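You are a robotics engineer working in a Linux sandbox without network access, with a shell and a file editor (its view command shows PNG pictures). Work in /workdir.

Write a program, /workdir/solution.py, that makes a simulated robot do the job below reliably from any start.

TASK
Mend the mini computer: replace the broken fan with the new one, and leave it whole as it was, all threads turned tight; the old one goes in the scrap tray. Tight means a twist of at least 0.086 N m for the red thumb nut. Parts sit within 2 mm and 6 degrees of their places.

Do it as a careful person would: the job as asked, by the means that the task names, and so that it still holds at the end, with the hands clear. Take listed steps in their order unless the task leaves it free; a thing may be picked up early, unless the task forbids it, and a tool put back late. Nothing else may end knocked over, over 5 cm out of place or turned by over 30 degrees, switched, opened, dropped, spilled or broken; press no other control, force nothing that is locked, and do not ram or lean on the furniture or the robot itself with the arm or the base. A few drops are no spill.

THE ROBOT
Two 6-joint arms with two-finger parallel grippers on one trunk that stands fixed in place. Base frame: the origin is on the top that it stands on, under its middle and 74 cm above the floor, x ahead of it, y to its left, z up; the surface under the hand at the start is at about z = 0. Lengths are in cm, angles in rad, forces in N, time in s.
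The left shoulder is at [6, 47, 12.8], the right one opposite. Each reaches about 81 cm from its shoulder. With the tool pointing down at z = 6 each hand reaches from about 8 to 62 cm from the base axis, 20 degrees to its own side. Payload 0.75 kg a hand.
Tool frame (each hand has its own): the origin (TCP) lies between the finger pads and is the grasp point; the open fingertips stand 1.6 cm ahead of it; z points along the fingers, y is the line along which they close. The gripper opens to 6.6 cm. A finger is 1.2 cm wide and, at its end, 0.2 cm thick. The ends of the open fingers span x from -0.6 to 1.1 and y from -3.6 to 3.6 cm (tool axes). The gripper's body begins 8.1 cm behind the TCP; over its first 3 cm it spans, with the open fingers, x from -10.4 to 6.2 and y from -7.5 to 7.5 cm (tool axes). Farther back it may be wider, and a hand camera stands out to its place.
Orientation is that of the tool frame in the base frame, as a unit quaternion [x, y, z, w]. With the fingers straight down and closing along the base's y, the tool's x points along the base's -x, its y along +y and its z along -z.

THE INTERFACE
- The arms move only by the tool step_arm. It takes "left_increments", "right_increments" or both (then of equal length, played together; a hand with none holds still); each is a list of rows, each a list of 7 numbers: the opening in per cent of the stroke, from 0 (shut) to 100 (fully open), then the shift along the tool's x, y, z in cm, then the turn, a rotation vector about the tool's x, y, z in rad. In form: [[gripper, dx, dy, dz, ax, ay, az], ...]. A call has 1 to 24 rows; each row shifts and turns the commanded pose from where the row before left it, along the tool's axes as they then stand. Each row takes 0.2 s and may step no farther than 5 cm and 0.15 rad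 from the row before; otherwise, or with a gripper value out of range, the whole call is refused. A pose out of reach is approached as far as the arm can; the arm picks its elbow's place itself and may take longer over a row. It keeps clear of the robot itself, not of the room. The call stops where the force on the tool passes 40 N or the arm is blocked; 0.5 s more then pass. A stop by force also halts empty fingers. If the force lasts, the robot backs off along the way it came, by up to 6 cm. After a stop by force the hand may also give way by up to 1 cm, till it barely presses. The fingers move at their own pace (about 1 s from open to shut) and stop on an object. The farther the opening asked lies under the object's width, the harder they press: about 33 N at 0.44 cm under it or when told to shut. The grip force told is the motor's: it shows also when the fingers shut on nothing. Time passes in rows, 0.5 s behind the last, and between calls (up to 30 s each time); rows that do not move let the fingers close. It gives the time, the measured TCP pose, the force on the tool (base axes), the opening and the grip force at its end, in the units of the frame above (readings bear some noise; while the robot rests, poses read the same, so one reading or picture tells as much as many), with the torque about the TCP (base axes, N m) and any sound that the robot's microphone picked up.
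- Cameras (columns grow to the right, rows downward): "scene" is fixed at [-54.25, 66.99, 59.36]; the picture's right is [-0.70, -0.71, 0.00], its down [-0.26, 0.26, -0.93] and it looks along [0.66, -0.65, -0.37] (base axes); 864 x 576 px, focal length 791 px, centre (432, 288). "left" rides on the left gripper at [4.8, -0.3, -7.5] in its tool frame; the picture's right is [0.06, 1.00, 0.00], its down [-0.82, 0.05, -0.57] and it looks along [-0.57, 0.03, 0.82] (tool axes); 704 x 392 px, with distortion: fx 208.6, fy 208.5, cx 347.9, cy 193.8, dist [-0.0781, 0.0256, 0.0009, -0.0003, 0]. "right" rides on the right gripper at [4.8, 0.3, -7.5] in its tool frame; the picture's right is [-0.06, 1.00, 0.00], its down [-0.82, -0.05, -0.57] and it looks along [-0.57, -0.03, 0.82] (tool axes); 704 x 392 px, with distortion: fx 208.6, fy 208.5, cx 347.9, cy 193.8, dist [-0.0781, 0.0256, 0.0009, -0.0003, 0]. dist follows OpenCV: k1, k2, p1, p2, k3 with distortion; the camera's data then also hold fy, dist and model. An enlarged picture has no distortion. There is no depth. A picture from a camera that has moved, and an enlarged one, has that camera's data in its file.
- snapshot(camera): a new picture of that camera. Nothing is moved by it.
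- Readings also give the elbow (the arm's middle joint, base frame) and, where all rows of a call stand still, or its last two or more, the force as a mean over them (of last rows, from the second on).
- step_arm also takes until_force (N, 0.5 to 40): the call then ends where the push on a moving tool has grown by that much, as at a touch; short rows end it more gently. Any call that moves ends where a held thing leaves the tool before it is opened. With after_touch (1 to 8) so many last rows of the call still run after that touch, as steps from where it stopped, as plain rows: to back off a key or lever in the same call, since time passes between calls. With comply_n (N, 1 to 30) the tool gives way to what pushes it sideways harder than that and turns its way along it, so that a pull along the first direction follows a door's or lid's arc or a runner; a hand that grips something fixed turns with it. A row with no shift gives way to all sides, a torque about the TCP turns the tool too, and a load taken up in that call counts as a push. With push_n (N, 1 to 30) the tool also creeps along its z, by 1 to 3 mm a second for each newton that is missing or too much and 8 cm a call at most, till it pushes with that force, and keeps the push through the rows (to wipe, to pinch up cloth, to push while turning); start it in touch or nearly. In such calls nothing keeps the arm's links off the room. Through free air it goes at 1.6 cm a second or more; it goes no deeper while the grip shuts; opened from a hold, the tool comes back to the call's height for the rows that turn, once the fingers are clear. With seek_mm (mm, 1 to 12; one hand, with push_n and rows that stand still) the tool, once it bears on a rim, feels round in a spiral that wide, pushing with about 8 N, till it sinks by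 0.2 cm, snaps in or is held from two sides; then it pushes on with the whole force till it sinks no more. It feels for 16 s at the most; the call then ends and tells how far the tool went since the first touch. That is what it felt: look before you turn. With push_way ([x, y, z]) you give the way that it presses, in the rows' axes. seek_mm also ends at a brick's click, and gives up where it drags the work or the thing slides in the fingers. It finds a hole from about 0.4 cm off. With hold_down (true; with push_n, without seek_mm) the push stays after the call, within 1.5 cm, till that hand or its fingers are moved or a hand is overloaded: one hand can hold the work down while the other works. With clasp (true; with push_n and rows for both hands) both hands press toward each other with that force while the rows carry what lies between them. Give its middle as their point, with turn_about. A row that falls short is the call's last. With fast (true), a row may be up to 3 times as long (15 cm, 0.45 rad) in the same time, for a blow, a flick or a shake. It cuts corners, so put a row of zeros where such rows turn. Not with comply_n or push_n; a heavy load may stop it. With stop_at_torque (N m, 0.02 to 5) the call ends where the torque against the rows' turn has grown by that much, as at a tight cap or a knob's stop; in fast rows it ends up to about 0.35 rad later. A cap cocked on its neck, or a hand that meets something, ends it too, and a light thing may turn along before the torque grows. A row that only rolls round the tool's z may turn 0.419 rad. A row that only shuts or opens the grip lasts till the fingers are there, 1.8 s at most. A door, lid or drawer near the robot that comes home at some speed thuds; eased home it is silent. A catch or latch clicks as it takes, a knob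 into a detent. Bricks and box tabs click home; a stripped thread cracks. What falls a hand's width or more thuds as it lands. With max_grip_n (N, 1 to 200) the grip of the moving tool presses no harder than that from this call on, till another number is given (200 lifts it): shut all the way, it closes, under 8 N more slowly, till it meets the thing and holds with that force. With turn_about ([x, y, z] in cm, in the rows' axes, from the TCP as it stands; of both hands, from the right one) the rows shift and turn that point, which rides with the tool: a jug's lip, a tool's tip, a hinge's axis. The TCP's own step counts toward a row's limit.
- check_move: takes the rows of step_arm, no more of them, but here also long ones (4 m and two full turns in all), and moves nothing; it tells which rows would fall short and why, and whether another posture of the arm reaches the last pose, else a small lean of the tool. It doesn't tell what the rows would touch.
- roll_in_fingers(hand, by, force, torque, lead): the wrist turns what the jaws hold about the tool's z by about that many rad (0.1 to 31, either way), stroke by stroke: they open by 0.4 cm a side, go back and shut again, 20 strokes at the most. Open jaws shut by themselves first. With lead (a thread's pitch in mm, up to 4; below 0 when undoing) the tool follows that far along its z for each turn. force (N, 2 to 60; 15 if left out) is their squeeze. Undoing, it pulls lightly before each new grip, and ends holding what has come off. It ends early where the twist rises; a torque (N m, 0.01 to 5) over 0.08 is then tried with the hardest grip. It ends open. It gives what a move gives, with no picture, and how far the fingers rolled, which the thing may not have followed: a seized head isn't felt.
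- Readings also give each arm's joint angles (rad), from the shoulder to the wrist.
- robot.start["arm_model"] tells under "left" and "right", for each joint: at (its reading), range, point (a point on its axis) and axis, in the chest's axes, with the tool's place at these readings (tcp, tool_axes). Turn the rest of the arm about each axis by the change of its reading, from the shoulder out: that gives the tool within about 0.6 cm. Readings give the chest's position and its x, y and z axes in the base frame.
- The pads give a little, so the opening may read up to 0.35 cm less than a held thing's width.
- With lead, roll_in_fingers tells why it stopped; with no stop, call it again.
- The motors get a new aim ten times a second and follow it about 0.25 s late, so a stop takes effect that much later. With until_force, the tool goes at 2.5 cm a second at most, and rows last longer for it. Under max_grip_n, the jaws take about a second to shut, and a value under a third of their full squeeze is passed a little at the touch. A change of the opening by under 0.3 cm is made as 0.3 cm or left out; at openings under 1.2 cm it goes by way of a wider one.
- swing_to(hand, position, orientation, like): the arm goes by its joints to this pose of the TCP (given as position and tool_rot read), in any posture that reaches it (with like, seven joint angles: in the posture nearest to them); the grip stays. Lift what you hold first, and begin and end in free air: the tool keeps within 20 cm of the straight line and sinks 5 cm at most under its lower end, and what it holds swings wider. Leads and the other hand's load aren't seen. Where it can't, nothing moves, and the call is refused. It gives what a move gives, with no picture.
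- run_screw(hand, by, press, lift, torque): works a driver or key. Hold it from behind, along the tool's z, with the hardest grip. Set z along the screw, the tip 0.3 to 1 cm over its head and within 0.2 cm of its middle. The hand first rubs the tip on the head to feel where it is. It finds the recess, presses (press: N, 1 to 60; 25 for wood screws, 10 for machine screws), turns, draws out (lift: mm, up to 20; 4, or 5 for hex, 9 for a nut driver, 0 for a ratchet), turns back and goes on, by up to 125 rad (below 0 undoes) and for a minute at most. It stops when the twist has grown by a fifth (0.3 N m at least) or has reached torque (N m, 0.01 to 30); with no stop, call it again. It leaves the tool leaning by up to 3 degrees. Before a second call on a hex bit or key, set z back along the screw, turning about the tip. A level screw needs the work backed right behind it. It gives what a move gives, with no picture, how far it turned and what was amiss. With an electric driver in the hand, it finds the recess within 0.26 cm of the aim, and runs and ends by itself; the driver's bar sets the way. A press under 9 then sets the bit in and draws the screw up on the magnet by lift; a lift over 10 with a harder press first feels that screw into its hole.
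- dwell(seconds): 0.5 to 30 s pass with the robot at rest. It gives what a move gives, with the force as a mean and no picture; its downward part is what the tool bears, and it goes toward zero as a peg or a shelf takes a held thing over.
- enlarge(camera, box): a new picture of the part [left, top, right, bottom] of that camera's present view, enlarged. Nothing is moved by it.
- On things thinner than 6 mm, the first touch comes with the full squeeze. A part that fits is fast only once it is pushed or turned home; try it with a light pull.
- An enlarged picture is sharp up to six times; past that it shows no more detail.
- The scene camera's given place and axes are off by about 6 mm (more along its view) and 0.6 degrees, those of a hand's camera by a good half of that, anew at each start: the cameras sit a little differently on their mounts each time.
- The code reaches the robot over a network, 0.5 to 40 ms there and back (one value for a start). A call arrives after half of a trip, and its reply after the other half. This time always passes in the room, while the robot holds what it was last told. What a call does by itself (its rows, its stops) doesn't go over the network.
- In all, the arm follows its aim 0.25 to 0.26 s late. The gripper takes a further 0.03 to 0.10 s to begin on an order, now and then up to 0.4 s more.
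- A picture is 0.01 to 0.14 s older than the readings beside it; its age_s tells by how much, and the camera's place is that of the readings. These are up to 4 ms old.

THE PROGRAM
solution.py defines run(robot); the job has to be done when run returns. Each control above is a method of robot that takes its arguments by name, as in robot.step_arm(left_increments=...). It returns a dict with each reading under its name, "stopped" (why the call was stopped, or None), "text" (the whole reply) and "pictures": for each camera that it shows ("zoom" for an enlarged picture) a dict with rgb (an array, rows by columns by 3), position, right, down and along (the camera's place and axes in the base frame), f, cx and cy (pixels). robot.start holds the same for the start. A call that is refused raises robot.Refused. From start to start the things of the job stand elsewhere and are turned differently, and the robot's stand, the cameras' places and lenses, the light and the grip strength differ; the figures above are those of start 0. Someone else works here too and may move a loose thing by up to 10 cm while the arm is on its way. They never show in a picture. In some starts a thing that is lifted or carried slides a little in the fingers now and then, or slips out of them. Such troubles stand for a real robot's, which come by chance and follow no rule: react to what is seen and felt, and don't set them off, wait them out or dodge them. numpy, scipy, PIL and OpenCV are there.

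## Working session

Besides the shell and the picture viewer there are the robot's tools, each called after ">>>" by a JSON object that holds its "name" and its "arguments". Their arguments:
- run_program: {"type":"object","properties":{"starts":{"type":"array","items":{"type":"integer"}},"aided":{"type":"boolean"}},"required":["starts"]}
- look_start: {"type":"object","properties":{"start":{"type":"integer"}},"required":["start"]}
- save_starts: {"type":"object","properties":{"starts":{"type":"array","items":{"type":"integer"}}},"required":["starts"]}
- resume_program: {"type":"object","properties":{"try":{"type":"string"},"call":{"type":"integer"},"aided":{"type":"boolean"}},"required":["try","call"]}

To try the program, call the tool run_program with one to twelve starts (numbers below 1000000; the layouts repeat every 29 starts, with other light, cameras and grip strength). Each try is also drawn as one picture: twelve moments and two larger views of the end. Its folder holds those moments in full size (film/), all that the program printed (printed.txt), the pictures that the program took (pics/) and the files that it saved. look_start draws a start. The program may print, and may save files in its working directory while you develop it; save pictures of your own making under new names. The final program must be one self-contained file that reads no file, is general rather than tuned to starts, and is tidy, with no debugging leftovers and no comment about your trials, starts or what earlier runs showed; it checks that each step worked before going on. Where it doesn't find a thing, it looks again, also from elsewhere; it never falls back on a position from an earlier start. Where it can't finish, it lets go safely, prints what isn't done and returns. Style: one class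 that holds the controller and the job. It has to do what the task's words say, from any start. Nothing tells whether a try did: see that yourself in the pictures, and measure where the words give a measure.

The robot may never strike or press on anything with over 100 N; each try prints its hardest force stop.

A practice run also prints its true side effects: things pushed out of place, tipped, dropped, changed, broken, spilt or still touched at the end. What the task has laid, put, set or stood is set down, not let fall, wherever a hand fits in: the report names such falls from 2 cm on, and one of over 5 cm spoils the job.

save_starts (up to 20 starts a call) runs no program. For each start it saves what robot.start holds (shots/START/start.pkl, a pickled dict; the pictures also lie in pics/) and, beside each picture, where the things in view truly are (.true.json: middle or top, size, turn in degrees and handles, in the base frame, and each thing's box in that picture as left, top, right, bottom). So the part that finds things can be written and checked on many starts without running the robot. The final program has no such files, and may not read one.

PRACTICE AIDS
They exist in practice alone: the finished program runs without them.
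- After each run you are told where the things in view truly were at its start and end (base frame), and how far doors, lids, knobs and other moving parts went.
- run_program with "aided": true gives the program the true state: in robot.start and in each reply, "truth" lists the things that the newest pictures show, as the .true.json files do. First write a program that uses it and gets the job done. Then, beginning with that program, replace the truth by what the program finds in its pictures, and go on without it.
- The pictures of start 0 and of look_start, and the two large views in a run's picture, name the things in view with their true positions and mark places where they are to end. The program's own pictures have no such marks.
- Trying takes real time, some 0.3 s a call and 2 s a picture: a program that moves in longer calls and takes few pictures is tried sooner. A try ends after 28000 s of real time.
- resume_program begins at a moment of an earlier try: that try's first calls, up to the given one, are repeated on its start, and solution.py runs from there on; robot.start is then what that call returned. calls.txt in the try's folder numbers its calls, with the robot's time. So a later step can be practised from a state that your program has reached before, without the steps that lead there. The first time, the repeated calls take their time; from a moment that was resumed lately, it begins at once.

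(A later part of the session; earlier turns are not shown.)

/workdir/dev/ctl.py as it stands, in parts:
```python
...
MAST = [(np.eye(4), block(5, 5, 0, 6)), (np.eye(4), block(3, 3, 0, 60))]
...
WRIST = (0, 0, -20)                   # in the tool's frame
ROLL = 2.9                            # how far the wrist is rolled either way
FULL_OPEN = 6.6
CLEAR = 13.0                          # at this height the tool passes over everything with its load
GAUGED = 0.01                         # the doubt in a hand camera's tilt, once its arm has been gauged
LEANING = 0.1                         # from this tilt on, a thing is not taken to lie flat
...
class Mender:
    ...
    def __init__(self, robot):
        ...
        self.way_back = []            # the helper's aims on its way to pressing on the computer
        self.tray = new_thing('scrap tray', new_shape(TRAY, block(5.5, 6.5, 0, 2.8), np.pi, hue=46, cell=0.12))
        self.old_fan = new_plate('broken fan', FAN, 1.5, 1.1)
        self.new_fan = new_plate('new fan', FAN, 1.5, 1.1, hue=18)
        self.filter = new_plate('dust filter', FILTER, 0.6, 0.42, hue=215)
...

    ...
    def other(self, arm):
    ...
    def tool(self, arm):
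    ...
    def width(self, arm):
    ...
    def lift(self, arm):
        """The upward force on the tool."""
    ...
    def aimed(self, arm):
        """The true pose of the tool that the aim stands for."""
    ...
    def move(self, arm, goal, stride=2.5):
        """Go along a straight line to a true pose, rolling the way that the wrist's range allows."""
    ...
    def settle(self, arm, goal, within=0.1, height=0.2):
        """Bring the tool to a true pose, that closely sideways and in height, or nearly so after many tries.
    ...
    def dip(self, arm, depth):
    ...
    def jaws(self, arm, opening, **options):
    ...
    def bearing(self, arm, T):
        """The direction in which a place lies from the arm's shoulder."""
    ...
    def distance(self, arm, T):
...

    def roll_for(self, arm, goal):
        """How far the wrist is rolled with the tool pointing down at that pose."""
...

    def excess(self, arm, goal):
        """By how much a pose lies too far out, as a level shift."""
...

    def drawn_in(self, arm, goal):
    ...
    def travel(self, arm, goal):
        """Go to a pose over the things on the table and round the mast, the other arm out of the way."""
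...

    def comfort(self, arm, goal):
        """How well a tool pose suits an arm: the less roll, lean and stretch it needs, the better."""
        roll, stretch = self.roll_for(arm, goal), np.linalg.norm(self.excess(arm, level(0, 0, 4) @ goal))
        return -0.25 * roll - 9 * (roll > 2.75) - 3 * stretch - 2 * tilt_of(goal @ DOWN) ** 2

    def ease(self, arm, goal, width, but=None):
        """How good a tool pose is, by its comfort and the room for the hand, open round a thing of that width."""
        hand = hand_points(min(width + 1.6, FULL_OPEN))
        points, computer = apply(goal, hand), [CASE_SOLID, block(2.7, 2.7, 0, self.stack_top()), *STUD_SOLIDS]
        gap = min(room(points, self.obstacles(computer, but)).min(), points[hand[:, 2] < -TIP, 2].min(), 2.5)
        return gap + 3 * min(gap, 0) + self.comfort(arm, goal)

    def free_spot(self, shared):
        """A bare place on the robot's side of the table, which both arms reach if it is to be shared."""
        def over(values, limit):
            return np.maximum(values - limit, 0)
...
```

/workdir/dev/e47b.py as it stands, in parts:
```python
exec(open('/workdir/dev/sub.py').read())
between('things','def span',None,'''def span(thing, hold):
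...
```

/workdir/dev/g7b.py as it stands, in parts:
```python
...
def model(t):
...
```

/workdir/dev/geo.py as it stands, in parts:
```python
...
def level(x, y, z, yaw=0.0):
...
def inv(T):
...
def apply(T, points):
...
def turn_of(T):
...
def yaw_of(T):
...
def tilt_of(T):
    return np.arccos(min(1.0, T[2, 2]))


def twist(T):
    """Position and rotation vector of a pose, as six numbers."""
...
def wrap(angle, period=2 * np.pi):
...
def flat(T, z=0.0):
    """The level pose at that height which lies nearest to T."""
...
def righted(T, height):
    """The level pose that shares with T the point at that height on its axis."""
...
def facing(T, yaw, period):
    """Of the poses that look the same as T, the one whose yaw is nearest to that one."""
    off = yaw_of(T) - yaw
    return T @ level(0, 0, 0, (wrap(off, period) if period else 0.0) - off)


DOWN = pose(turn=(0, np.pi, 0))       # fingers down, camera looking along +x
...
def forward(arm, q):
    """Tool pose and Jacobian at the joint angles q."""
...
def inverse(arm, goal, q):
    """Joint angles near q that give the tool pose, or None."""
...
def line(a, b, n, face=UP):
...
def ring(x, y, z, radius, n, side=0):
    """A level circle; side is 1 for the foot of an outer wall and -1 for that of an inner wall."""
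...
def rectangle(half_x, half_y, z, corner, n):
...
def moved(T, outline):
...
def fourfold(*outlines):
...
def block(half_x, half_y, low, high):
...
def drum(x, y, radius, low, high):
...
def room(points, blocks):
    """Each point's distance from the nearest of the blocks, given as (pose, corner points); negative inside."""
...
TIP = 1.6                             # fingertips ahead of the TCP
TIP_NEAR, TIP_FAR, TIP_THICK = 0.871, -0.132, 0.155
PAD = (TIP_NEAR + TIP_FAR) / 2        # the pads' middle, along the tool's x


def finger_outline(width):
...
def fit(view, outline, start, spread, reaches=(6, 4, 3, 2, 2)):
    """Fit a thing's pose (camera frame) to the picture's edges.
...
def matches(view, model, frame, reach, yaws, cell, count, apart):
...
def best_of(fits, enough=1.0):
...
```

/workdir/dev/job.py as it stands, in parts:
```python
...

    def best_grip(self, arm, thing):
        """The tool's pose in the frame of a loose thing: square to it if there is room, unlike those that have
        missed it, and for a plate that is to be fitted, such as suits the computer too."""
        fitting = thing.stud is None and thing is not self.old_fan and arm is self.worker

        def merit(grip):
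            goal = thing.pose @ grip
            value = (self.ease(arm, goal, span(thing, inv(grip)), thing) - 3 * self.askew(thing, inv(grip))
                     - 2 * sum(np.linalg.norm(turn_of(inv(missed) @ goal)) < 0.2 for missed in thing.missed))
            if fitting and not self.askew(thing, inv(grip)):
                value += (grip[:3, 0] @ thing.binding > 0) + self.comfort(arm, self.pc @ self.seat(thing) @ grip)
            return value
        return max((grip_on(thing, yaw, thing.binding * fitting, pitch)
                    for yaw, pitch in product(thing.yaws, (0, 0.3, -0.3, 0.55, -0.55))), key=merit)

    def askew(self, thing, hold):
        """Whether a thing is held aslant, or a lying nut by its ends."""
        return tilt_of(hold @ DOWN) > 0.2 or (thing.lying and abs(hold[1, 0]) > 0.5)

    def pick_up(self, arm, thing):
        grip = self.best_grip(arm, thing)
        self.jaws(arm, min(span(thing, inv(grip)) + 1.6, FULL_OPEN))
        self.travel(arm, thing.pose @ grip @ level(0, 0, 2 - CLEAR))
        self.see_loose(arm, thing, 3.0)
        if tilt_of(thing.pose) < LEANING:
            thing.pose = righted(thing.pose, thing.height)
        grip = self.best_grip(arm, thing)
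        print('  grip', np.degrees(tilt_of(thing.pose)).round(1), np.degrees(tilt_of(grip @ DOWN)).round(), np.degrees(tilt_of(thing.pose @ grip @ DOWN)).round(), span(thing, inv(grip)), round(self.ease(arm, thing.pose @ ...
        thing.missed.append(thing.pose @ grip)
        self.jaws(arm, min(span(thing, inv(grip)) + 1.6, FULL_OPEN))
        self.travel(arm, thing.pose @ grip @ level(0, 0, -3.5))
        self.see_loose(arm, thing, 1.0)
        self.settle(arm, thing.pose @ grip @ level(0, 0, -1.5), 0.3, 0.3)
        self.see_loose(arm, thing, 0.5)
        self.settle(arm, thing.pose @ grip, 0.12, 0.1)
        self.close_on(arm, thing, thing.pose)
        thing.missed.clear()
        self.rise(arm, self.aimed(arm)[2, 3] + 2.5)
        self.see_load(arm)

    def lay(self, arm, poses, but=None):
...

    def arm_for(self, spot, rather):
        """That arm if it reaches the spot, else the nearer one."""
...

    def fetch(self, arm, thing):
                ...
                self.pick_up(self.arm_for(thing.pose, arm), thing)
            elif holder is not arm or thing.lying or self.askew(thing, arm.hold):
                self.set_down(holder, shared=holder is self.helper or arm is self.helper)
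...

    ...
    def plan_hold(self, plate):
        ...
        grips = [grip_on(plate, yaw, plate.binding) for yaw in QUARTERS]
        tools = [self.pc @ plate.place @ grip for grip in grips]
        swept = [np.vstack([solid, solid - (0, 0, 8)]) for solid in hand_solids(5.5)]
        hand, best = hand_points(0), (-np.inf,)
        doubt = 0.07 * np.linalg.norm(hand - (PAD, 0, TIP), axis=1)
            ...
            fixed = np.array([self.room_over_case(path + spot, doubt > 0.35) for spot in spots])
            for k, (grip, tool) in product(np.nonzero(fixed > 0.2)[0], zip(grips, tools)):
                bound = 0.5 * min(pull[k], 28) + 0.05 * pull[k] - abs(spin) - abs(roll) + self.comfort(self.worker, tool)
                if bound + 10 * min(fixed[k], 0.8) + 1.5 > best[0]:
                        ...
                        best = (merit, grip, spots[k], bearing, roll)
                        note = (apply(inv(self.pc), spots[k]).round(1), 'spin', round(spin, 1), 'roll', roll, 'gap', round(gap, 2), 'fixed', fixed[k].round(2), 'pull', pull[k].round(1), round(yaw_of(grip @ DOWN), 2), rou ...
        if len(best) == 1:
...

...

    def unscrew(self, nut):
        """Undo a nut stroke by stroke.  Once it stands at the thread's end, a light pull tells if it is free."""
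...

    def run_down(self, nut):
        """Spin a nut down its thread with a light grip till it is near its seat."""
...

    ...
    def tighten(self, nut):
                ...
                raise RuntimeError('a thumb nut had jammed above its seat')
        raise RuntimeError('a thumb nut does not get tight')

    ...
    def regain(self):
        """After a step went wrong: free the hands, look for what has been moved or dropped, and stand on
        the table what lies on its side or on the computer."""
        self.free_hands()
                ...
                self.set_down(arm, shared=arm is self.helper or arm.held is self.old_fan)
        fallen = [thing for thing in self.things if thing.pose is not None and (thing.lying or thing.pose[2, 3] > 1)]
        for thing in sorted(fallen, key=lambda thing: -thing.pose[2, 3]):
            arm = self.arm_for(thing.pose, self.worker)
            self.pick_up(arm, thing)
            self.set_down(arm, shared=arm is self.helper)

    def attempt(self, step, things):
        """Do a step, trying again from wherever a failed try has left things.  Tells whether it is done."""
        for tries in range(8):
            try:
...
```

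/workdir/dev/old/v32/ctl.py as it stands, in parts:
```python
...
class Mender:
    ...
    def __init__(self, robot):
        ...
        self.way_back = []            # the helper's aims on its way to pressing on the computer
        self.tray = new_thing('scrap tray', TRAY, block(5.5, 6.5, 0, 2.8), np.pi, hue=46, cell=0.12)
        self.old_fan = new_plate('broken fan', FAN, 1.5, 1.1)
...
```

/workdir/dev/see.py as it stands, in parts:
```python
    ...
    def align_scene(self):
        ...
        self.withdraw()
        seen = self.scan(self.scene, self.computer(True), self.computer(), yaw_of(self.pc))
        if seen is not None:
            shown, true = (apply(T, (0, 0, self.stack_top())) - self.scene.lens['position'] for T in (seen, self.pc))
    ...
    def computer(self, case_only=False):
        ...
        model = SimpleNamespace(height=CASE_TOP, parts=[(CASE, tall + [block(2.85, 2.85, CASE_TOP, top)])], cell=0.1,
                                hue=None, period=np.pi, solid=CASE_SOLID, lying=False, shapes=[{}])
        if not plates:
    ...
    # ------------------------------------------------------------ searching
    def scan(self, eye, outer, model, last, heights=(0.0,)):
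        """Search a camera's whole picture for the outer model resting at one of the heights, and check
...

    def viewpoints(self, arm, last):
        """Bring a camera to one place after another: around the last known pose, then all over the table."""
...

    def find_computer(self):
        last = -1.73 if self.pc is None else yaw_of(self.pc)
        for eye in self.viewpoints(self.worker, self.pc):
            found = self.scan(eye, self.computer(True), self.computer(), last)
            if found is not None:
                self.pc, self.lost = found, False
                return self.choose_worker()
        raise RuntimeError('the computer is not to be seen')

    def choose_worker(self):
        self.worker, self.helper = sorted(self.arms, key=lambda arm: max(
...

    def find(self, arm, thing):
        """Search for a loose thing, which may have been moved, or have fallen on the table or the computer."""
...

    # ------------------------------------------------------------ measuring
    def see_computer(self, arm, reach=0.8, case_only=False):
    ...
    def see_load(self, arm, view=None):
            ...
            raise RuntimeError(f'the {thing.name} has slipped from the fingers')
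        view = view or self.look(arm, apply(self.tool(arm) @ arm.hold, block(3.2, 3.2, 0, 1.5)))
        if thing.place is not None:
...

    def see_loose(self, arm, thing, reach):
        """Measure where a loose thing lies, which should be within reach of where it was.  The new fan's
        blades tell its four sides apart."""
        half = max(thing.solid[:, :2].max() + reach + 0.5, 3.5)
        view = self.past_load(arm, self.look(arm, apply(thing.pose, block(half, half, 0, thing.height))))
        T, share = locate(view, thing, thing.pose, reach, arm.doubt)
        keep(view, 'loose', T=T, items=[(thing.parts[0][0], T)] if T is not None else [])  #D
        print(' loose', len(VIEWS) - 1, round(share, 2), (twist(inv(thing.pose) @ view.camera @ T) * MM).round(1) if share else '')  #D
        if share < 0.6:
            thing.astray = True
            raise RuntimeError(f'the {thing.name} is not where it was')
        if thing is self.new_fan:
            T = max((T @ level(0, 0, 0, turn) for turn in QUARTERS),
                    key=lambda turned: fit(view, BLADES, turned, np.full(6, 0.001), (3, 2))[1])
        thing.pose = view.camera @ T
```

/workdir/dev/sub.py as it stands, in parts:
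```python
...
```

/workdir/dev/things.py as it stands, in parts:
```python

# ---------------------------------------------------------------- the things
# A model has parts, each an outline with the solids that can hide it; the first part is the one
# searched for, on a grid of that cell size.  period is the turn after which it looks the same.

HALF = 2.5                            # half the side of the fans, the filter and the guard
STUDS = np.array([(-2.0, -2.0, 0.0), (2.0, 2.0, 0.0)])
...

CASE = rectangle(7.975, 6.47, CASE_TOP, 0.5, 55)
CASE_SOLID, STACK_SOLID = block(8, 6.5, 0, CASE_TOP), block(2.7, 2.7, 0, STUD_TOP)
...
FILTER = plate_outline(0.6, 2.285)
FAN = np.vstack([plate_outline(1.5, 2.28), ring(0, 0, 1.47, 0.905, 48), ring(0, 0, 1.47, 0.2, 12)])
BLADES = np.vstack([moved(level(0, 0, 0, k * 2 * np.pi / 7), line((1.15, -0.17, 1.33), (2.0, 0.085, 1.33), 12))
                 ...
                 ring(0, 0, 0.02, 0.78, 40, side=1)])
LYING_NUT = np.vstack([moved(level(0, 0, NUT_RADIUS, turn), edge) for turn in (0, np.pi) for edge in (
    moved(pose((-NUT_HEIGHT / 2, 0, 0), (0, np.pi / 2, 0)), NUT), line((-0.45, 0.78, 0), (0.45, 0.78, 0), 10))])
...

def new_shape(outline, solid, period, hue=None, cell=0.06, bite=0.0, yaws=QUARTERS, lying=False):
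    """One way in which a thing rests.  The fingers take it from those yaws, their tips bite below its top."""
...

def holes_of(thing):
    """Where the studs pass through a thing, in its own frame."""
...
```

View /workdir/m1.png

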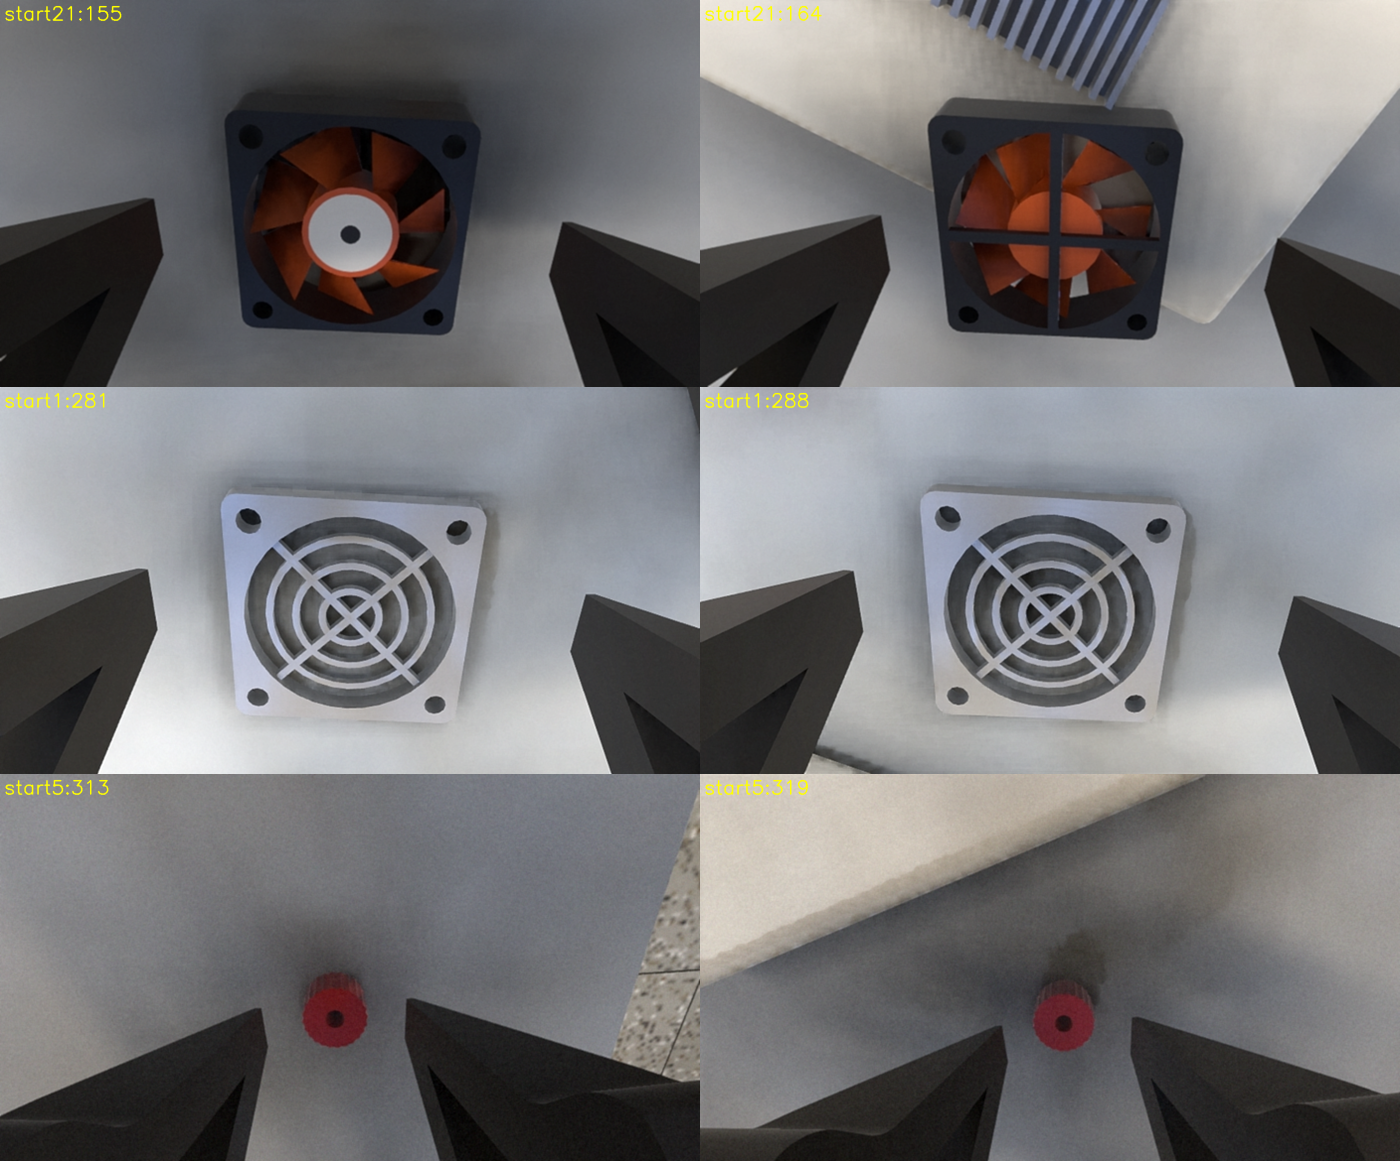

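```bash
cd /workdir; awk '/forced drop of broken/{p=1} p' runs/048_start14/log.txt | grep "loose\|load\|^FAIL\|grip\|settle" | head -32 | cut -c1-130; awk '/forced drop of dust/{p=1} p' runs/048_start25/log.txt | grep "scan\|^FAIL\|grip" | head -12 | sed 's/np.float64//g; s/array//g'| cut -c1-130; python3 - <<'E'
import pickle,numpy as np
st=pickle.load(open('/workdir/shots/0/start.pkl','rb')); print(st['arm_model']['left']['range'],st['arm_model']['right']['range'])
E
cat runs/04[28]_*/log.txt runs/039_*/log.txt | grep "^  scan" | sed 's/\[[^]]*\]//' | awk '{n=$4; if($4!="pc") n=$4$5; s=($4=="pc")?$6:$7; if(s>0.6) a[$2" "n]=a[$2" "n]" "s} END{for(k in a) print k":"a[k]}' | cut -c1-260
```

```text
FAIL at call 357 travel:1727 < lay:1173 < set_down:1196 < fetch:1214 < scrap:1515 < attempt:1609
 loose 134 0.69 [ 0.6 -0.8  0.1 -0.2  0.2  0.3]
  grip 0.0 0.0 0.0 5.0 -3.99 -0.5
 loose 135 0.69 [-0.2 -0.7  0.7 -0.   0.1 -0.1]
  settle 3 [ 0.3  0.9  1.7 -0.   0.1  0.2]
 loose 136 0.67 [ 0.3 -0.2 -0.1  0.1 -0.2  0.1]
  settle failed 4 [ 4.9 -1.1 -3.9 -0.5  0.3 -0.4]
FAIL at call 377 settle:673 < pick_up:1163 < fetch:1212 < scrap:1515 < attempt:1609
 loose 137 0.71 [-0.2  0.8 -0.7  0.1  0.  -0.2]
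  grip 0.0 0.0 0.0 5.0 -3.99 -0.5
 loose 138 0.68 [ 0.  -0.5  0.3  0.5  0.1  0.2]
  settle 2 [-1.1  2.3  1.1 -0.4 -0.1  0. ]
 loose 139 0.65 [-0.2 -0.2  0.2 -0.5 -0.  -0. ]
FAIL at call 393 play:608 < shake:655 < settle:663 < pick_up:1163 < fetch:1212 < scrap:1515 < attempt:1609
 loose 140 0.79 [ 0.9  0.8 -0.9  0.1 -0.3  0. ]
  grip 0.0 17.0 17.0 5.0 -3.95 -0.68
 loose 141 0.75 [-0.  -0.9  0.8  0.1 -0.  -0.1]
  settle failed 4 [ 3.1 -4.6  2.7  0.9  0.1 -0.5]
FAIL at call 409 settle:673 < pick_up:1161 < fetch:1212 < scrap:1515 < attempt:1609
 loose 142 0.76 [ 0.9 -0.3 -0.4 -0.5  0.  -0.3]
  grip 0.0 32.0 32.0 5.0 -5.04 -0.89
 loose 143 0.8 [ 0.1 -0.1  0.1 -0.4  0.   0. ]
FAIL at call 425 play:608 < shake:655 < settle:663 < pick_up:1161 < fetch:1212 < scrap:1515 < attempt:1609
 loose 144 0.67 [-0.6  1.1  0.1  0.2  0.4  0. ]
  grip 0.0 0.0 0.0 5.0 -4.19 -0.51
 loose 145 0.67 [-0.1 -1.   0.4 -0.  -0.1 -0. ]
  settle 2 [-1.7  0.1  0.8  0.1 -0.4 -0.2]
 loose 146 0.64 [-0.2  0.  -0.2  0.1  0.1  0. ]
FAIL at call 442 play:608 < shake:655 < settle:663 < pick_up:1163 < fetch:1212 < scrap:1515 < attempt:1609
 loose 147 0.7 [ 1.   0.6 -0.7 -0.5 -0.   0. ]
  grip 0.0 17.0 17.0 5.0 -3.87 -0.68
 loose 148 0.74 [-0.2 -0.6  0.6  0.1  0.1  0. ]
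FAIL at call 273 travel:1727 < lay:1173 < set_down:1196 < take_off:1504 < attempt:1609
  scan left 97 dust filter False [13.116 33.396  0.   ] 0.93 (([13.162, 33.444, -0.001]), (0.1))
FAIL at call 346 travel:1727 < lay:1173 < set_down:1196 < fetch:1214 < scrap:1515 < attempt:1609
  scan left 135 broken fan False [19.32  -1.452  0.   ] 0.82 (([19.339, -1.406, -0.006]), (0.5))
  grip 0.0 0.0 0.0 5.0 1.35 -0.0
  grip 0.0 0.0 0.0 5.0 2.4 -0.1
FAIL at call 408 travel:1727 < put_on:1379 < fit_plate:1530 < attempt:1609
  scan left 149 new fan False [24.6   -6.072  0.   ] 0.93 (([24.587, -6.025,  0.094]), (0.1))
  grip 0.0 0.0 0.0 5.0 1.06 -0.19
  grip 0.0 0.0 0.0 5.0 0.04 -0.19
FAIL at call 472 play:608 < move:638 < cross:748 < travel:734 < travel:1728 < pick_up:1159 < fetch:1212 < fit_plate:1529 < attempt
  grip 0.0 0.0 0.0 5.0 0.04 -0.19
[[-3.05433, 3.05433], [-1.81514, 1.22173], [0.0, 0.0], [0.03491, 3.10669], [-3.05433, 3.05433], [-1.8326, 2.19911], [-3.05433, 3.05433]] [[-3.05433, 3.05433], [-1.81514, 1.22173], [0.0, 0.0], [0.03491, 3.10669], [-3.05433, 3.05433], [-1.8326, 2.19911], [-3.05433, 3.05433]]
left thumbnut: 0.9 1.0 0.98 0.63 0.97 0.62 0.97 0.92 0.9 0.92 0.61 0.93 0.92 0.94 0.95
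left newfan: 0.99 0.89 0.9 0.92 0.7 0.8 0.77 0.93 0.92 0.94 0.94
left dustfilter: 0.86 0.95 0.93 0.92 0.61 0.62 0.93 0.93 0.97
left fingerguard: 0.68 0.61 0.64 0.63 0.63 0.61 0.65 0.64 0.64 0.84 0.81 0.82 0.98 0.98 0.96 0.95 0.96 0.95 0.99
left scraptray: 0.85 0.83
right newfan: 0.88 0.94 0.89 0.95 0.97
scene newfan: 0.92 0.89 0.95 0.97 0.93 0.96 0.89 0.98 0.97 0.9 0.96 0.95 0.92 0.97 0.98 0.92 0.97 0.94 0.9 0.95 0.96 0.93 0.95 0.93 0.87 0.93 0.97 0.99 0.99 0.98 0.99 0.96 0.98 0.98
scene scraptray: 0.84 0.84 0.97 0.93 0.97 0.94 0.91 0.93 0.61 0.92 0.91 0.93 1.0 1.0 0.92 0.93 0.99 1.0 0.79 1.0 0.78 0.98 0.93 0.82 0.87 0.86 0.9 0.95 0.88 0.96 0.94 0.91 0.91 1.0 0.97
left brokenfan: 0.85 0.77 0.84 0.82 0.98
scene brokenfan: 0.76 0.75 0.76 0.75 0.61 0.76 0.75 0.76
right brokenfan: 1.0 0.96
right thumbnut: 0.93 0.99 0.82 0.84
right fingerguard: 0.98
right dustfilter: 0.93 0.93
scene pc: 0.91 0.9 0.97 0.96 0.81 0.8 0.97 0.97 0.81 0.8 0.88 0.89 0.93 0.93 0.88 0.88 0.87 0.87 0.8 0.8 0.85 0.85 0.81 0.81 0.84 0.83 0.95 0.95 0.95 0.95 0.98 0.97 0.71 0.72 0.86 0.86 0.79 0.8 0.98 0.98 0.98 0.98 0.87 0.85 0.95 0.95 0.93 0.93 0.88 0.87 0.96 0
```

```bash
cd /workdir/dev; cat > e48.py <<'E'
exec(open('/workdir/dev/sub.py').read())
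between('things','# ---------------------------------------------------------------- the things','HALF = 2.5','''# ---------------------------------------------------------------- the things
# A model has parts, each an outline with the solids that can hide it; the first part is the one
# searched for, on a grid of that cell size.  period is the turn after which it looks the same.

''')
sub('things','''CASE = rectangle(''','''def side_outline(face, height, half, *edges):
    """The outline of a thing that lies on its side: both its faces and the edges between them."""
    return np.vstack([moved(level(0, 0, half, turn), edge) for turn in (0, np.pi)
                      for edge in (moved(pose((-height / 2, 0, 0), (0, np.pi / 2, 0)), face), *edges)])


CASE = rectangle(''')
sub('things','''FAN = np.vstack([plate_outline(1.5, 2.28), ring(0, 0, 1.47, 0.905, 48), ring(0, 0, 1.47, 0.2, 12)])''',
'''FAN_FRAME = plate_outline(1.5, 2.28)
FAN = np.vstack([FAN_FRAME, ring(0, 0, 1.47, 0.905, 48), ring(0, 0, 1.47, 0.2, 12)])
FAN_SIDE = side_outline(FAN_FRAME, 1.5, HALF, line((0.75, -2.1, HALF), (0.75, 2.1, HALF), 30),
                        line((-0.6, 2.45, 2.31), (0.6, 2.45, 2.31), 12))
STRUTS = fourfold(*(line((0.25, y, 1.5), (2.1, y, 1.5), 10) for y in (-0.12, 0.12)))''')
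between('things','LYING_NUT =','TRAY =','''NUT_SIDE = side_outline(NUT, NUT_HEIGHT, NUT_RADIUS, line((-0.45, 0.78, 0), (0.45, 0.78, 0), 10))
''')
between('things','def new_shape','def holes_of','''def new_thing(name, outline, solid, period, hue=None, cell=0.06, bite=0.0, yaws=QUARTERS, stud=None):
    """A thing is the model of itself upright: the fingers take it from those yaws, their tips bite below its
    top.  faces holds such a model for each way in which it rests, with that model's frame in its own.

    pose is where it lies loose, place where it sits in the computer's frame, and astray that it has to be
    looked for.  missed lists the tool poses that did not get hold of it.  A plate is taken to bind on one
    stud, till it shows otherwise.
    """
    upright = dict(parts=[(outline, [])], solid=solid, height=solid[:, 2].max(), frame=np.eye(4), period=period,
                   hue=hue, cell=cell, bite=bite, yaws=yaws)
    return SimpleNamespace(**upright, faces=[SimpleNamespace(**upright)], name=name, stud=stud, binding=STUDS[0],
                           pose=None, place=None, astray=False, missed=[])


def with_faces(thing, side, underside, **changes):
    """Let a thing rest on its sides as well, and upside down if that differs; the outlines are of those."""
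    def add(frame, outline, **differences):
        solid = apply(inv(frame), thing.solid)
        differences.update(parts=[(outline, [])], solid=solid, height=solid[:, 2].max(), frame=frame)
        thing.faces.append(SimpleNamespace(**{**vars(thing.faces[0]), **differences}))
    for yaw in thing.yaws:
        add(level(0, 0, thing.height / 2, yaw) @ pose((-thing.solid[:, 0].max(), 0, 0), (0, np.pi / 2, 0)), side,
            period=np.pi, yaws=QUARTERS, **changes)
    if underside is not None:
        add(level(0, 0, thing.height) @ DOWN, underside)
    return thing


def new_plate(name, outline, height, bite, hue=None):
    return new_thing(name, outline, block(HALF, HALF, 0, height), np.pi / 2, hue, bite=bite)


def new_fan(name, hue=None, underside=None):
    return with_faces(new_plate(name, FAN, 1.5, 1.1, hue), FAN_SIDE, underside, bite=2.2, hue=None)


def new_nut(stud):
    nut = new_thing('thumb nut', NUT, drum(0, 0, NUT_RADIUS, 0, NUT_HEIGHT), 0.0, 0, 0.05, 0.72, TWELFTHS, stud)
    return with_faces(nut, NUT_SIDE, NUT, bite=1.2)


def face_of(thing):
    """The face on which a loose thing rests, or nearly so."""
    return min(thing.faces, key=lambda face: tilt_of(thing.pose @ face.frame))


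def grip_on(face, yaw, near=(0, 0, 0), pitch=0.0):
    """The tool's pose in the frame of a thing that it takes, with the pads toward the point near."""
    ahead = 0.8 * np.dot((np.cos(yaw), np.sin(yaw), 0), near)
    tips = face.frame @ level(0, 0, face.height - face.bite, yaw) @ pose((ahead, 0, 0), (0, pitch, 0))
    return tips @ DOWN @ pose((-PAD, 0, -TIP))


def span(thing, hold):
    """The width between the fingers of a thing that has that pose in the tool's frame."""
    return np.ptp(thing.solid[:, np.abs(hold[1, :3]).argmax()]).round(1)


def askew(hold):
    """Whether a thing is held otherwise than square from its top."""
    return tilt_of(hold @ DOWN) > 0.2


def landing(thing, hold):
    """The most nearly upright way to put a held thing down, as far as the hand can be pitched over the table.
    Gives a cost, the thing's pose as it is let go and the pose into which it then tips, both on a spot."""
    ways = []
    for face in thing.faces:
        up, rest = (hold @ face.frame)[:3, 2], inv(face.frame)
        pitch = np.arctan2(up[0], -up[2])
        tip = np.clip(pitch, *PITCHES) - pitch
        topples = abs(up[1]) > 0.25 or abs(tip) > 0.8 * np.arctan2(face.solid[:, 0].max(), face.height / 2)
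        tipped = pose(turn=tip * (rest @ inv(hold))[:3, 1]) @ rest
        ways.append((9 * topples + tilt_of(rest) + 0.5 * abs(tip) + 0.1 * abs(pitch),
                     level(0, 0, -apply(tipped, thing.solid)[:, 2].min()) @ tipped, rest))
    return min(ways, key=lambda way: way[0])


''')
sub('geo',"PAD = (TIP_NEAR + TIP_FAR) / 2        # the pads' middle, along the tool's x\n","PAD = (TIP_NEAR + TIP_FAR) / 2        # the pads' middle, along the tool's x\nPITCHES = (-0.87, 0.65)               # how far the hand can lean over the table: on its camera, on its bracket\n")
sub('geo',"return np.arccos(min(1.0, T[2, 2]))","return np.arccos(np.clip(T[2, 2], -1, 1))")
sub('geo',"    return T @ level(0, 0, 0, (wrap(off, period) if period else 0.0) - off)","    return T @ level(0, 0, 0, wrap(off, period) - off) if period else T")
sub('ctl',"new_thing('scrap tray', new_shape(TRAY, block(5.5, 6.5, 0, 2.8), np.pi, hue=46, cell=0.12))","new_thing('scrap tray', TRAY, block(5.5, 6.5, 0, 2.8), np.pi, hue=46, cell=0.12)")
sub('ctl',"new_plate('broken fan', FAN, 1.5, 1.1)","new_fan('broken fan')")
sub('ctl',"new_plate('new fan', FAN, 1.5, 1.1, hue=18)","new_fan('new fan', hue=18, underside=np.vstack([FAN_FRAME, STRUTS]))")
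between('ctl','    def roll_for','    def excess','')
between('ctl','    def comfort','    def ease','''    def comfort(self, arm, goal):
        """How well a tool pose suits an arm: the less roll, lean and stretch it needs, the better, and
        the wrist must stay within its range and away from the shoulder."""
        stretch = np.linalg.norm(self.excess(arm, level(0, 0, 4) @ goal))
        cramp = max(19 - self.distance(arm, goal @ pose(WRIST)), 0)
        q = np.array([self.bearing(arm, goal) * arm.axes[0, 2], 0, 1.3, 0, 1.6, 0])
        q[5] = -yaw_of(inv(forward(arm, q)[0]) @ goal)
        q = inverse(arm, self.drawn_in(arm, level(0, 0, 4) @ goal), q)
        if q is None:
            return -20.0
        roll = abs(wrap(q[5]))
        return (-0.25 * roll - 9 * (roll > 2.75 or not 0.3 < q[4] < 2.0) - 3 * stretch - cramp
                - 2 * tilt_of(goal @ DOWN) ** 2)

''')
# see
sub('see',"hue=None, period=np.pi, solid=CASE_SOLID, lying=False, shapes=[{}])","hue=None, period=np.pi, solid=CASE_SOLID, frame=np.eye(4))")
sub('see',"        seen = self.scan(self.scene, self.computer(True), self.computer(), yaw_of(self.pc))\n        if seen is not None:","        seen, share = best_of(self.scan(self.scene, self.computer(True), self.computer()), 0.65)\n        if share > 0.65:")
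between('see','    def scan(','    def viewpoints','''    def scan(self, eye, outer, model, thing=None, heights=(0.0,)):
        """Search a camera's whole picture for the outer model resting at one of the heights, and check the
        likely places against the full one.  Yields poses and their shares of edges."""
        view = self.past_load(eye, self.look(eye))
        keep(view, 'scan')  #D
        cell = 2.2 * outer.cell
        yaws = np.arange(0, outer.period + 0.01, 1.5 * cell / outer.solid[:, :2].max())
        for height in heights:
            guesses = [guess for guess, _ in matches(view, outer, level(18, 0, height), 42, yaws, cell, 10, 2.0)
                       if self.supported(guess) and self.vacant(thing, guess @ inv(model.frame))]
            for guess in guesses[:3]:
                yield self.confirm(eye, model, thing, guess)

    def confirm(self, eye, model, thing, guess):
        """Check a guess in an enlarged picture.  Gives the pose and its share of edges; what is not seen to
        lean is taken to lie level at the guess's height, on the line of sight."""
        view = self.past_load(eye, self.look(eye, apply(guess, model.solid * 1.2 + np.sign(model.solid))))
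        turns = np.arange(12 if tilt_of(model.frame) else 1) * np.pi / 12
        T, share = best_of((locate(view, model, guess @ level(0, 0, 0, turn), 1.0, eye.doubt) for turn in turns), 0.9)
        keep(view, 'scan', T=T, items=[(p, T) for p, _ in model.parts] if T is not None else [])  #D
        print('  scan', eye.hand, len(VIEWS) - 1, getattr(thing, 'name', 'pc'), len(turns), guess[:3, 3], round(share, 2), *((view.camera @ T)[:3, 3], np.degrees(tilt_of(view.camera @ T)).round(1)) if share else '')  #D
        if not share or (eye.doubt <= GAUGED and not self.vacant(thing, view.camera @ T @ inv(model.frame))):
            return None, 0.0
        found = view.camera @ T
        if eye.doubt > GAUGED or tilt_of(found) < LEANING:
            top = apply(found, (0, 0, model.height))
            sight = top - view.camera[:3, 3]
            top += sight * (guess[2, 3] + model.height - top[2]) / sight[2]
            found = level(*top[:2], guess[2, 3], yaw_of(found))
        return found @ inv(model.frame), share

    def scan_leaning(self, arm, plate):
        """Search around the place where a plate was lost, for one that has not come to lie flat."""
        view = self.past_load(arm, self.look(arm, apply(flat(plate.pose), block(8, 8, 0, 8))))
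        found, share = best_of(((T, share) for T, share in leaning_fits(view, plate, plate.pose[:2, 3], 7)
                                if self.vacant(plate, T) and apply(T, plate.solid)[:, 2].min() > -0.6), 0.8)
        keep(view, 'lean', last=plate.pose, items=[(plate.parts[0][0], inv(view.camera) @ found)] if share else [])  #D
        print('  leaning', len(VIEWS) - 1, round(share, 2), *(found[:3, 3], np.degrees(tilt_of(found)).round(1)) if share else '')  #D
        return found, share

    def vacant(self, thing, T):
        """Whether a part could be at that pose, for all that is known of the other things."""
        if thing is None or thing is self.tray:
            return True
        taken = [(self.pc @ other.place, other.solid) for other in self.things if other.place is not None]
        taken += [(other.pose, other.solid) for other in self.things
                  if other.pose is not None and not other.astray and other is not self.tray]
        taken += [(self.pc, CASE_SOLID), (self.pc, block(HALF, HALF, 0, SINK_TOP))]
        return room(apply(T, (0, 0, thing.height - 0.2)), taken + MAST) > 0.08

    def supported(self, T):
        """Whether a level thing at that pose would rest on the table or the computer."""
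        return T[2, 3] < 1 or room(T[:3, 3], [(self.pc, CASE_SOLID if T[2, 3] < SINK_TOP else STACK_SOLID)]) < 0.5

''')
between('see','    def find_computer','    def choose_worker','''    def find_computer(self):
        found, share = best_of((seen for eye in self.viewpoints(self.worker, self.pc)
                                for seen in self.scan(eye, self.computer(True), self.computer())), 0.65)
        if share <= 0.65:
            raise RuntimeError('the computer is not to be seen')
        self.pc, self.lost = facing(found, -1.73 if self.pc is None else yaw_of(self.pc), np.pi), False
        self.choose_worker()

''')
between('see','    def find(','    # ------------------------------------------------------------ measuring','''    def sightings(self, arm, thing):
        """Possible poses of a loose thing, from one viewpoint after another.  One that is astray may have been
        moved, or have fallen on the table or the computer."""
        fallen = thing.astray and thing is not self.tray
        for eye in self.viewpoints(arm, thing.pose):
            for face in thing.faces[:1 + fallen]:
                yield from self.scan(eye, face, face, thing, (0.0, CASE_TOP, self.stack_top())[:1 + 2 * fallen])
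            if fallen and eye is arm and thing.stud is None:
                yield self.scan_leaning(arm, thing)

    def find(self, arm, thing):
        found, share = best_of(self.sightings(arm, thing), 0.78)
        if share < 0.65:
            raise RuntimeError(f'the {thing.name} is not to be seen')
        thing.pose, thing.astray = facing(found, yaw_of(thing.pose) if thing.astray else 0.0, thing.period), False
        place = facing(inv(self.pc) @ found, 0.0, thing.period)
        off = apply(place, holes_of(thing)) - apply(self.seat(thing), holes_of(thing))
        if place[2, 3] > SINK_TOP - 0.5 and np.hypot(*off[:, :2].T).max() < 0.7 and tilt_of(place) < 0.25:
            thing.pose, thing.place = None, place

''')
sub('see','''        view = view or self.look(arm, apply(self.tool(arm) @ arm.hold''','''        if tilt_of(arm.hold @ DOWN) > 0.7:    # its top is turned from the camera
            return
        view = view or self.look(arm, apply(self.tool(arm) @ arm.hold''')
between('see','    def see_loose',None,'''    def see_loose(self, arm, thing, reach):
        """Measure where a loose thing lies, which should be within reach of where it was."""
        face = face_of(thing)
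        half, last = max(face.solid[:, :2].max() + reach + 0.5, 3.5), thing.pose @ face.frame
        view = self.past_load(arm, self.look(arm, apply(last, block(half, half, 0, face.height))))
        T, share = locate(view, face, last, reach, arm.doubt)
        keep(view, 'loose', T=T, items=[(face.parts[0][0], T)] if T is not None else [])  #D
        print(' loose', len(VIEWS) - 1, round(share, 2), (twist(inv(last) @ view.camera @ T) * MM).round(1) if share else '')  #D
        if share < 0.6:
            thing.astray = True
            raise RuntimeError(f'the {thing.name} is not where it was')
        thing.pose = view.camera @ T @ inv(face.frame)
        return view

    def size_up(self, arm, thing):
        """Take a first look at a loose thing.  The new fan's struts show if it is upside down, and its blades
        tell its four sides apart."""
        view, face = self.see_loose(arm, thing, 3.0), face_of(thing)
        if thing is self.new_fan and face.height < HALF:
            T = inv(view.camera) @ thing.pose @ face.frame
            marks = [(BLADES, T @ level(0, 0, 0, turn), thing.faces[0]) for turn in QUARTERS] + [(STRUTS, T, thing.faces[-1])]
            print('  marks', [round(fit(view, *mark[:2], np.full(6, 0.001), (3, 2))[1], 2) for mark in marks])  #D
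            _, T, face = max(marks, key=lambda mark: fit(view, *mark[:2], np.full(6, 0.001), (3, 2))[1])
            thing.pose = view.camera @ T @ inv(face.frame)
        if tilt_of(thing.pose @ face.frame) < LEANING:
            thing.pose = righted(thing.pose @ face.frame, face.height) @ inv(face.frame)
''')
# job
between('job','    def best_grip','    def arm_for','''    def best_grip(self, arm, thing):
        """The tool's pose in the frame of a loose thing: square to its top if there is room, else such that it
        can be put down upright; unlike those that have missed it; and for a plate that is to be fitted, such
        as suits the computer too."""
        face, fitting = face_of(thing), thing.stud is None and thing is not self.old_fan and arm is self.worker

        def merit(grip):
            goal, hold = thing.pose @ grip, inv(grip)
            value = (self.ease(arm, goal, span(thing, hold), thing) - 3 * askew(hold) - 3 * landing(thing, hold)[0]
                     - 2 * sum(np.linalg.norm(turn_of(inv(missed) @ goal)) < 0.2 for missed in thing.missed))
            if fitting and not askew(hold):
                value += (grip[:3, 0] @ thing.binding > 0) + self.comfort(arm, self.pc @ self.seat(thing) @ grip)
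            return value
        return max((grip_on(face, yaw, thing.binding * (fitting and not pitch and face is thing.faces[0]), pitch)
                    for yaw, pitch in product(face.yaws, (0, 0.3, -0.3, -0.55, PITCHES[1]))), key=merit)

    def go_for(self, arm, thing, back):
        """Open the hand for the best grip on a loose thing and bring it that far short of it.  Gives the grip."""
        grip = self.best_grip(arm, thing)
        print('  grip tilt', np.degrees(tilt_of(thing.pose)).round(1), 'hold', np.degrees(tilt_of(grip @ DOWN)).round(), 'tool', np.degrees(tilt_of(thing.pose @ grip @ DOWN)).round(), span(thing, inv(grip)), round(self.ease(arm, thing.pose @ grip, span(thing, inv(grip)), thing), 2), round(self.comfort(arm, thing.pose @ grip), 2))  #D
        self.jaws(arm, min(span(thing, inv(grip)) + 1.6, FULL_OPEN))
        thing.missed.append(thing.pose @ grip)
        self.travel(arm, thing.pose @ grip @ level(0, 0, -back))
        return grip

    def pick_up(self, arm, thing):
        self.go_for(arm, thing, CLEAR - 2)
        thing.missed.pop()
        self.size_up(arm, thing)
        grip = self.go_for(arm, thing, 3.5)
        self.see_loose(arm, thing, 1.0)
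        self.settle(arm, thing.pose @ grip @ level(0, 0, -1.5), 0.3, 0.3)
        self.see_loose(arm, thing, 0.5)
        self.settle(arm, thing.pose @ grip, 0.12, 0.1)
        self.close_on(arm, thing, thing.pose)
        thing.missed.clear()
        self.rise(arm, self.aimed(arm)[2, 3] + 2.5)
        self.see_load(arm)

    def lay(self, arm, spots, but=None):
        """Put the held thing down on the easiest of those level frames, as nearly upright as it can be."""
        thing, (_, tipped, rest) = arm.held, landing(arm.held, arm.hold)
        spot = max(spots, key=lambda T: self.ease(arm, T @ tipped @ inv(arm.hold), self.width(arm), but))
        print('  lay', spot[:2, 3], np.degrees([tilt_of(tipped), tilt_of(rest), tilt_of(tipped @ inv(arm.hold) @ DOWN)]).round(), round(self.ease(arm, spot @ tipped @ inv(arm.hold), self.width(arm), but), 2))  #D
        self.travel(arm, level(0, 0, 3.5) @ spot @ tipped @ inv(arm.hold))
        with suppress(RuntimeError):
            self.see_load(arm)
        goal = spot @ tipped @ inv(arm.hold)
        self.move(arm, level(0, 0, 1.5) @ goal, 0.7)
        self.settle(arm, level(0, 0, 1.2) @ goal, 0.3, 0.3)
        self.move(arm, level(0, 0, -0.4) @ goal, 0.15)
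        for _ in range(3):
            if (self.tool(arm) - goal)[2, 3] > 0.25:
                self.dip(arm, 0.4)
        print('  down', (twist(inv(goal) @ self.tool(arm)) * MM).round(1), self.lift(arm))  #D
        if (self.tool(arm) - goal)[2, 3] > 0.6 or not self.holds(arm, thing, arm.hold):
            self.fixtures.append((spot, block(3, 3, 0, 2)))
            raise RuntimeError(f'the {thing.name} did not get down to its spot')
        thing.pose = spot @ rest
        self.let_go(arm)
        self.rise(arm, goal[2, 3] + 4.5)

    def set_down(self, arm, shared=False):
        """Put the held thing on a free spot of the table."""
        spot = self.free_spot(shared)
        self.lay(arm, [spot @ level(0, 0, 0, yaw) for yaw in TWELFTHS])

''')
sub('job',"elif holder is not arm or thing.lying or self.askew(thing, arm.hold):","elif holder is not arm or askew(arm.hold):")
sub('job',", round(self.roll_for(self.worker, tool), 2))  #D",", round(comfort, 2))  #D")
sub('job',"        tools = [self.pc @ plate.place @ grip for grip in grips]\n","        tools = [self.pc @ plate.place @ grip for grip in grips]\n        choices = [(grip, tool, self.comfort(self.worker, tool)) for grip, tool in zip(grips, tools)]\n")
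sub('job',"for k, (grip, tool) in product(np.nonzero(fixed > 0.2)[0], zip(grips, tools)):","for k, (grip, tool, comfort) in product(np.nonzero(fixed > 0.2)[0], choices):")
sub('job',"- abs(roll) + self.comfort(self.worker, tool)","- abs(roll) + comfort")
between('job','    def unscrew','    def run_down','''    def draws_off(self, nut):
        """Tell by a light pull whether the held nut is free of the thread, and if so lift it off."""
        arm, before = self.worker, self.tool(self.worker)[2, 3]
        self.dip(arm, -1.6)
        print('  pull', round(self.tool(arm)[2, 3] - before, 2), self.lift(arm))  #D
        if self.tool(arm)[2, 3] - before < max(0.25, -0.07 * self.lift(arm)):
            self.dip(arm, 1.6)
            return False
        nut.place = None
        self.rise(arm, CLEAR)
        self.see_load(arm)
        return True

    def unscrew(self, nut):
        """Undo a nut stroke by stroke, till it stands at the thread's end and comes off."""
        arm, rise = self.worker, 0.0
        self.approach_nut(nut)
        for stroke in range(14):
            last, rise = rise, self.take_nut(nut, -ROLL, LIGHT if stroke else HARDEST)
            self.roll(arm, ROLL)
            if (rise > THREAD - 0.04 or THREAD - 0.12 < rise < last + 0.035) and self.draws_off(nut):
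                return
            self.let_go(arm)
        raise RuntimeError('a thumb nut does not come off')

''')
sub('job','''        raise RuntimeError('a thumb nut does not get tight')''','''        self.take_nut(nut, 0, HARDEST)
        if self.draws_off(nut):               # upside down, it slides over the thread
            arm.hold = arm.hold @ nut.faces[-1].frame
        raise RuntimeError('a thumb nut does not get tight')''')
between('job',"        fallen = [thing for thing in self.things",'            arm = self.arm_for(thing.pose, self.worker)\n            self.pick_up','''        fallen = [thing for thing in self.things if thing.pose is not None and thing is not self.tray
                  and apply(thing.pose, thing.solid)[:, 2].max() > 2.8]
        for thing in sorted(fallen, key=lambda thing: -thing.pose[2, 3]):
''')
sub('job','''and stand on
        the table what lies on its side or on the computer."""''','''and put on
        the table what has come to rest on or against the computer."""''')
sub('job',"for tries in range(8):","for tries in range(10):")
E
python3 e48.py && python3 mk.py && echo ok; grep -n "lying\|shapes\|roll_for" geo.py things.py ctl.py see.py job.py
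```

```text
ok
```

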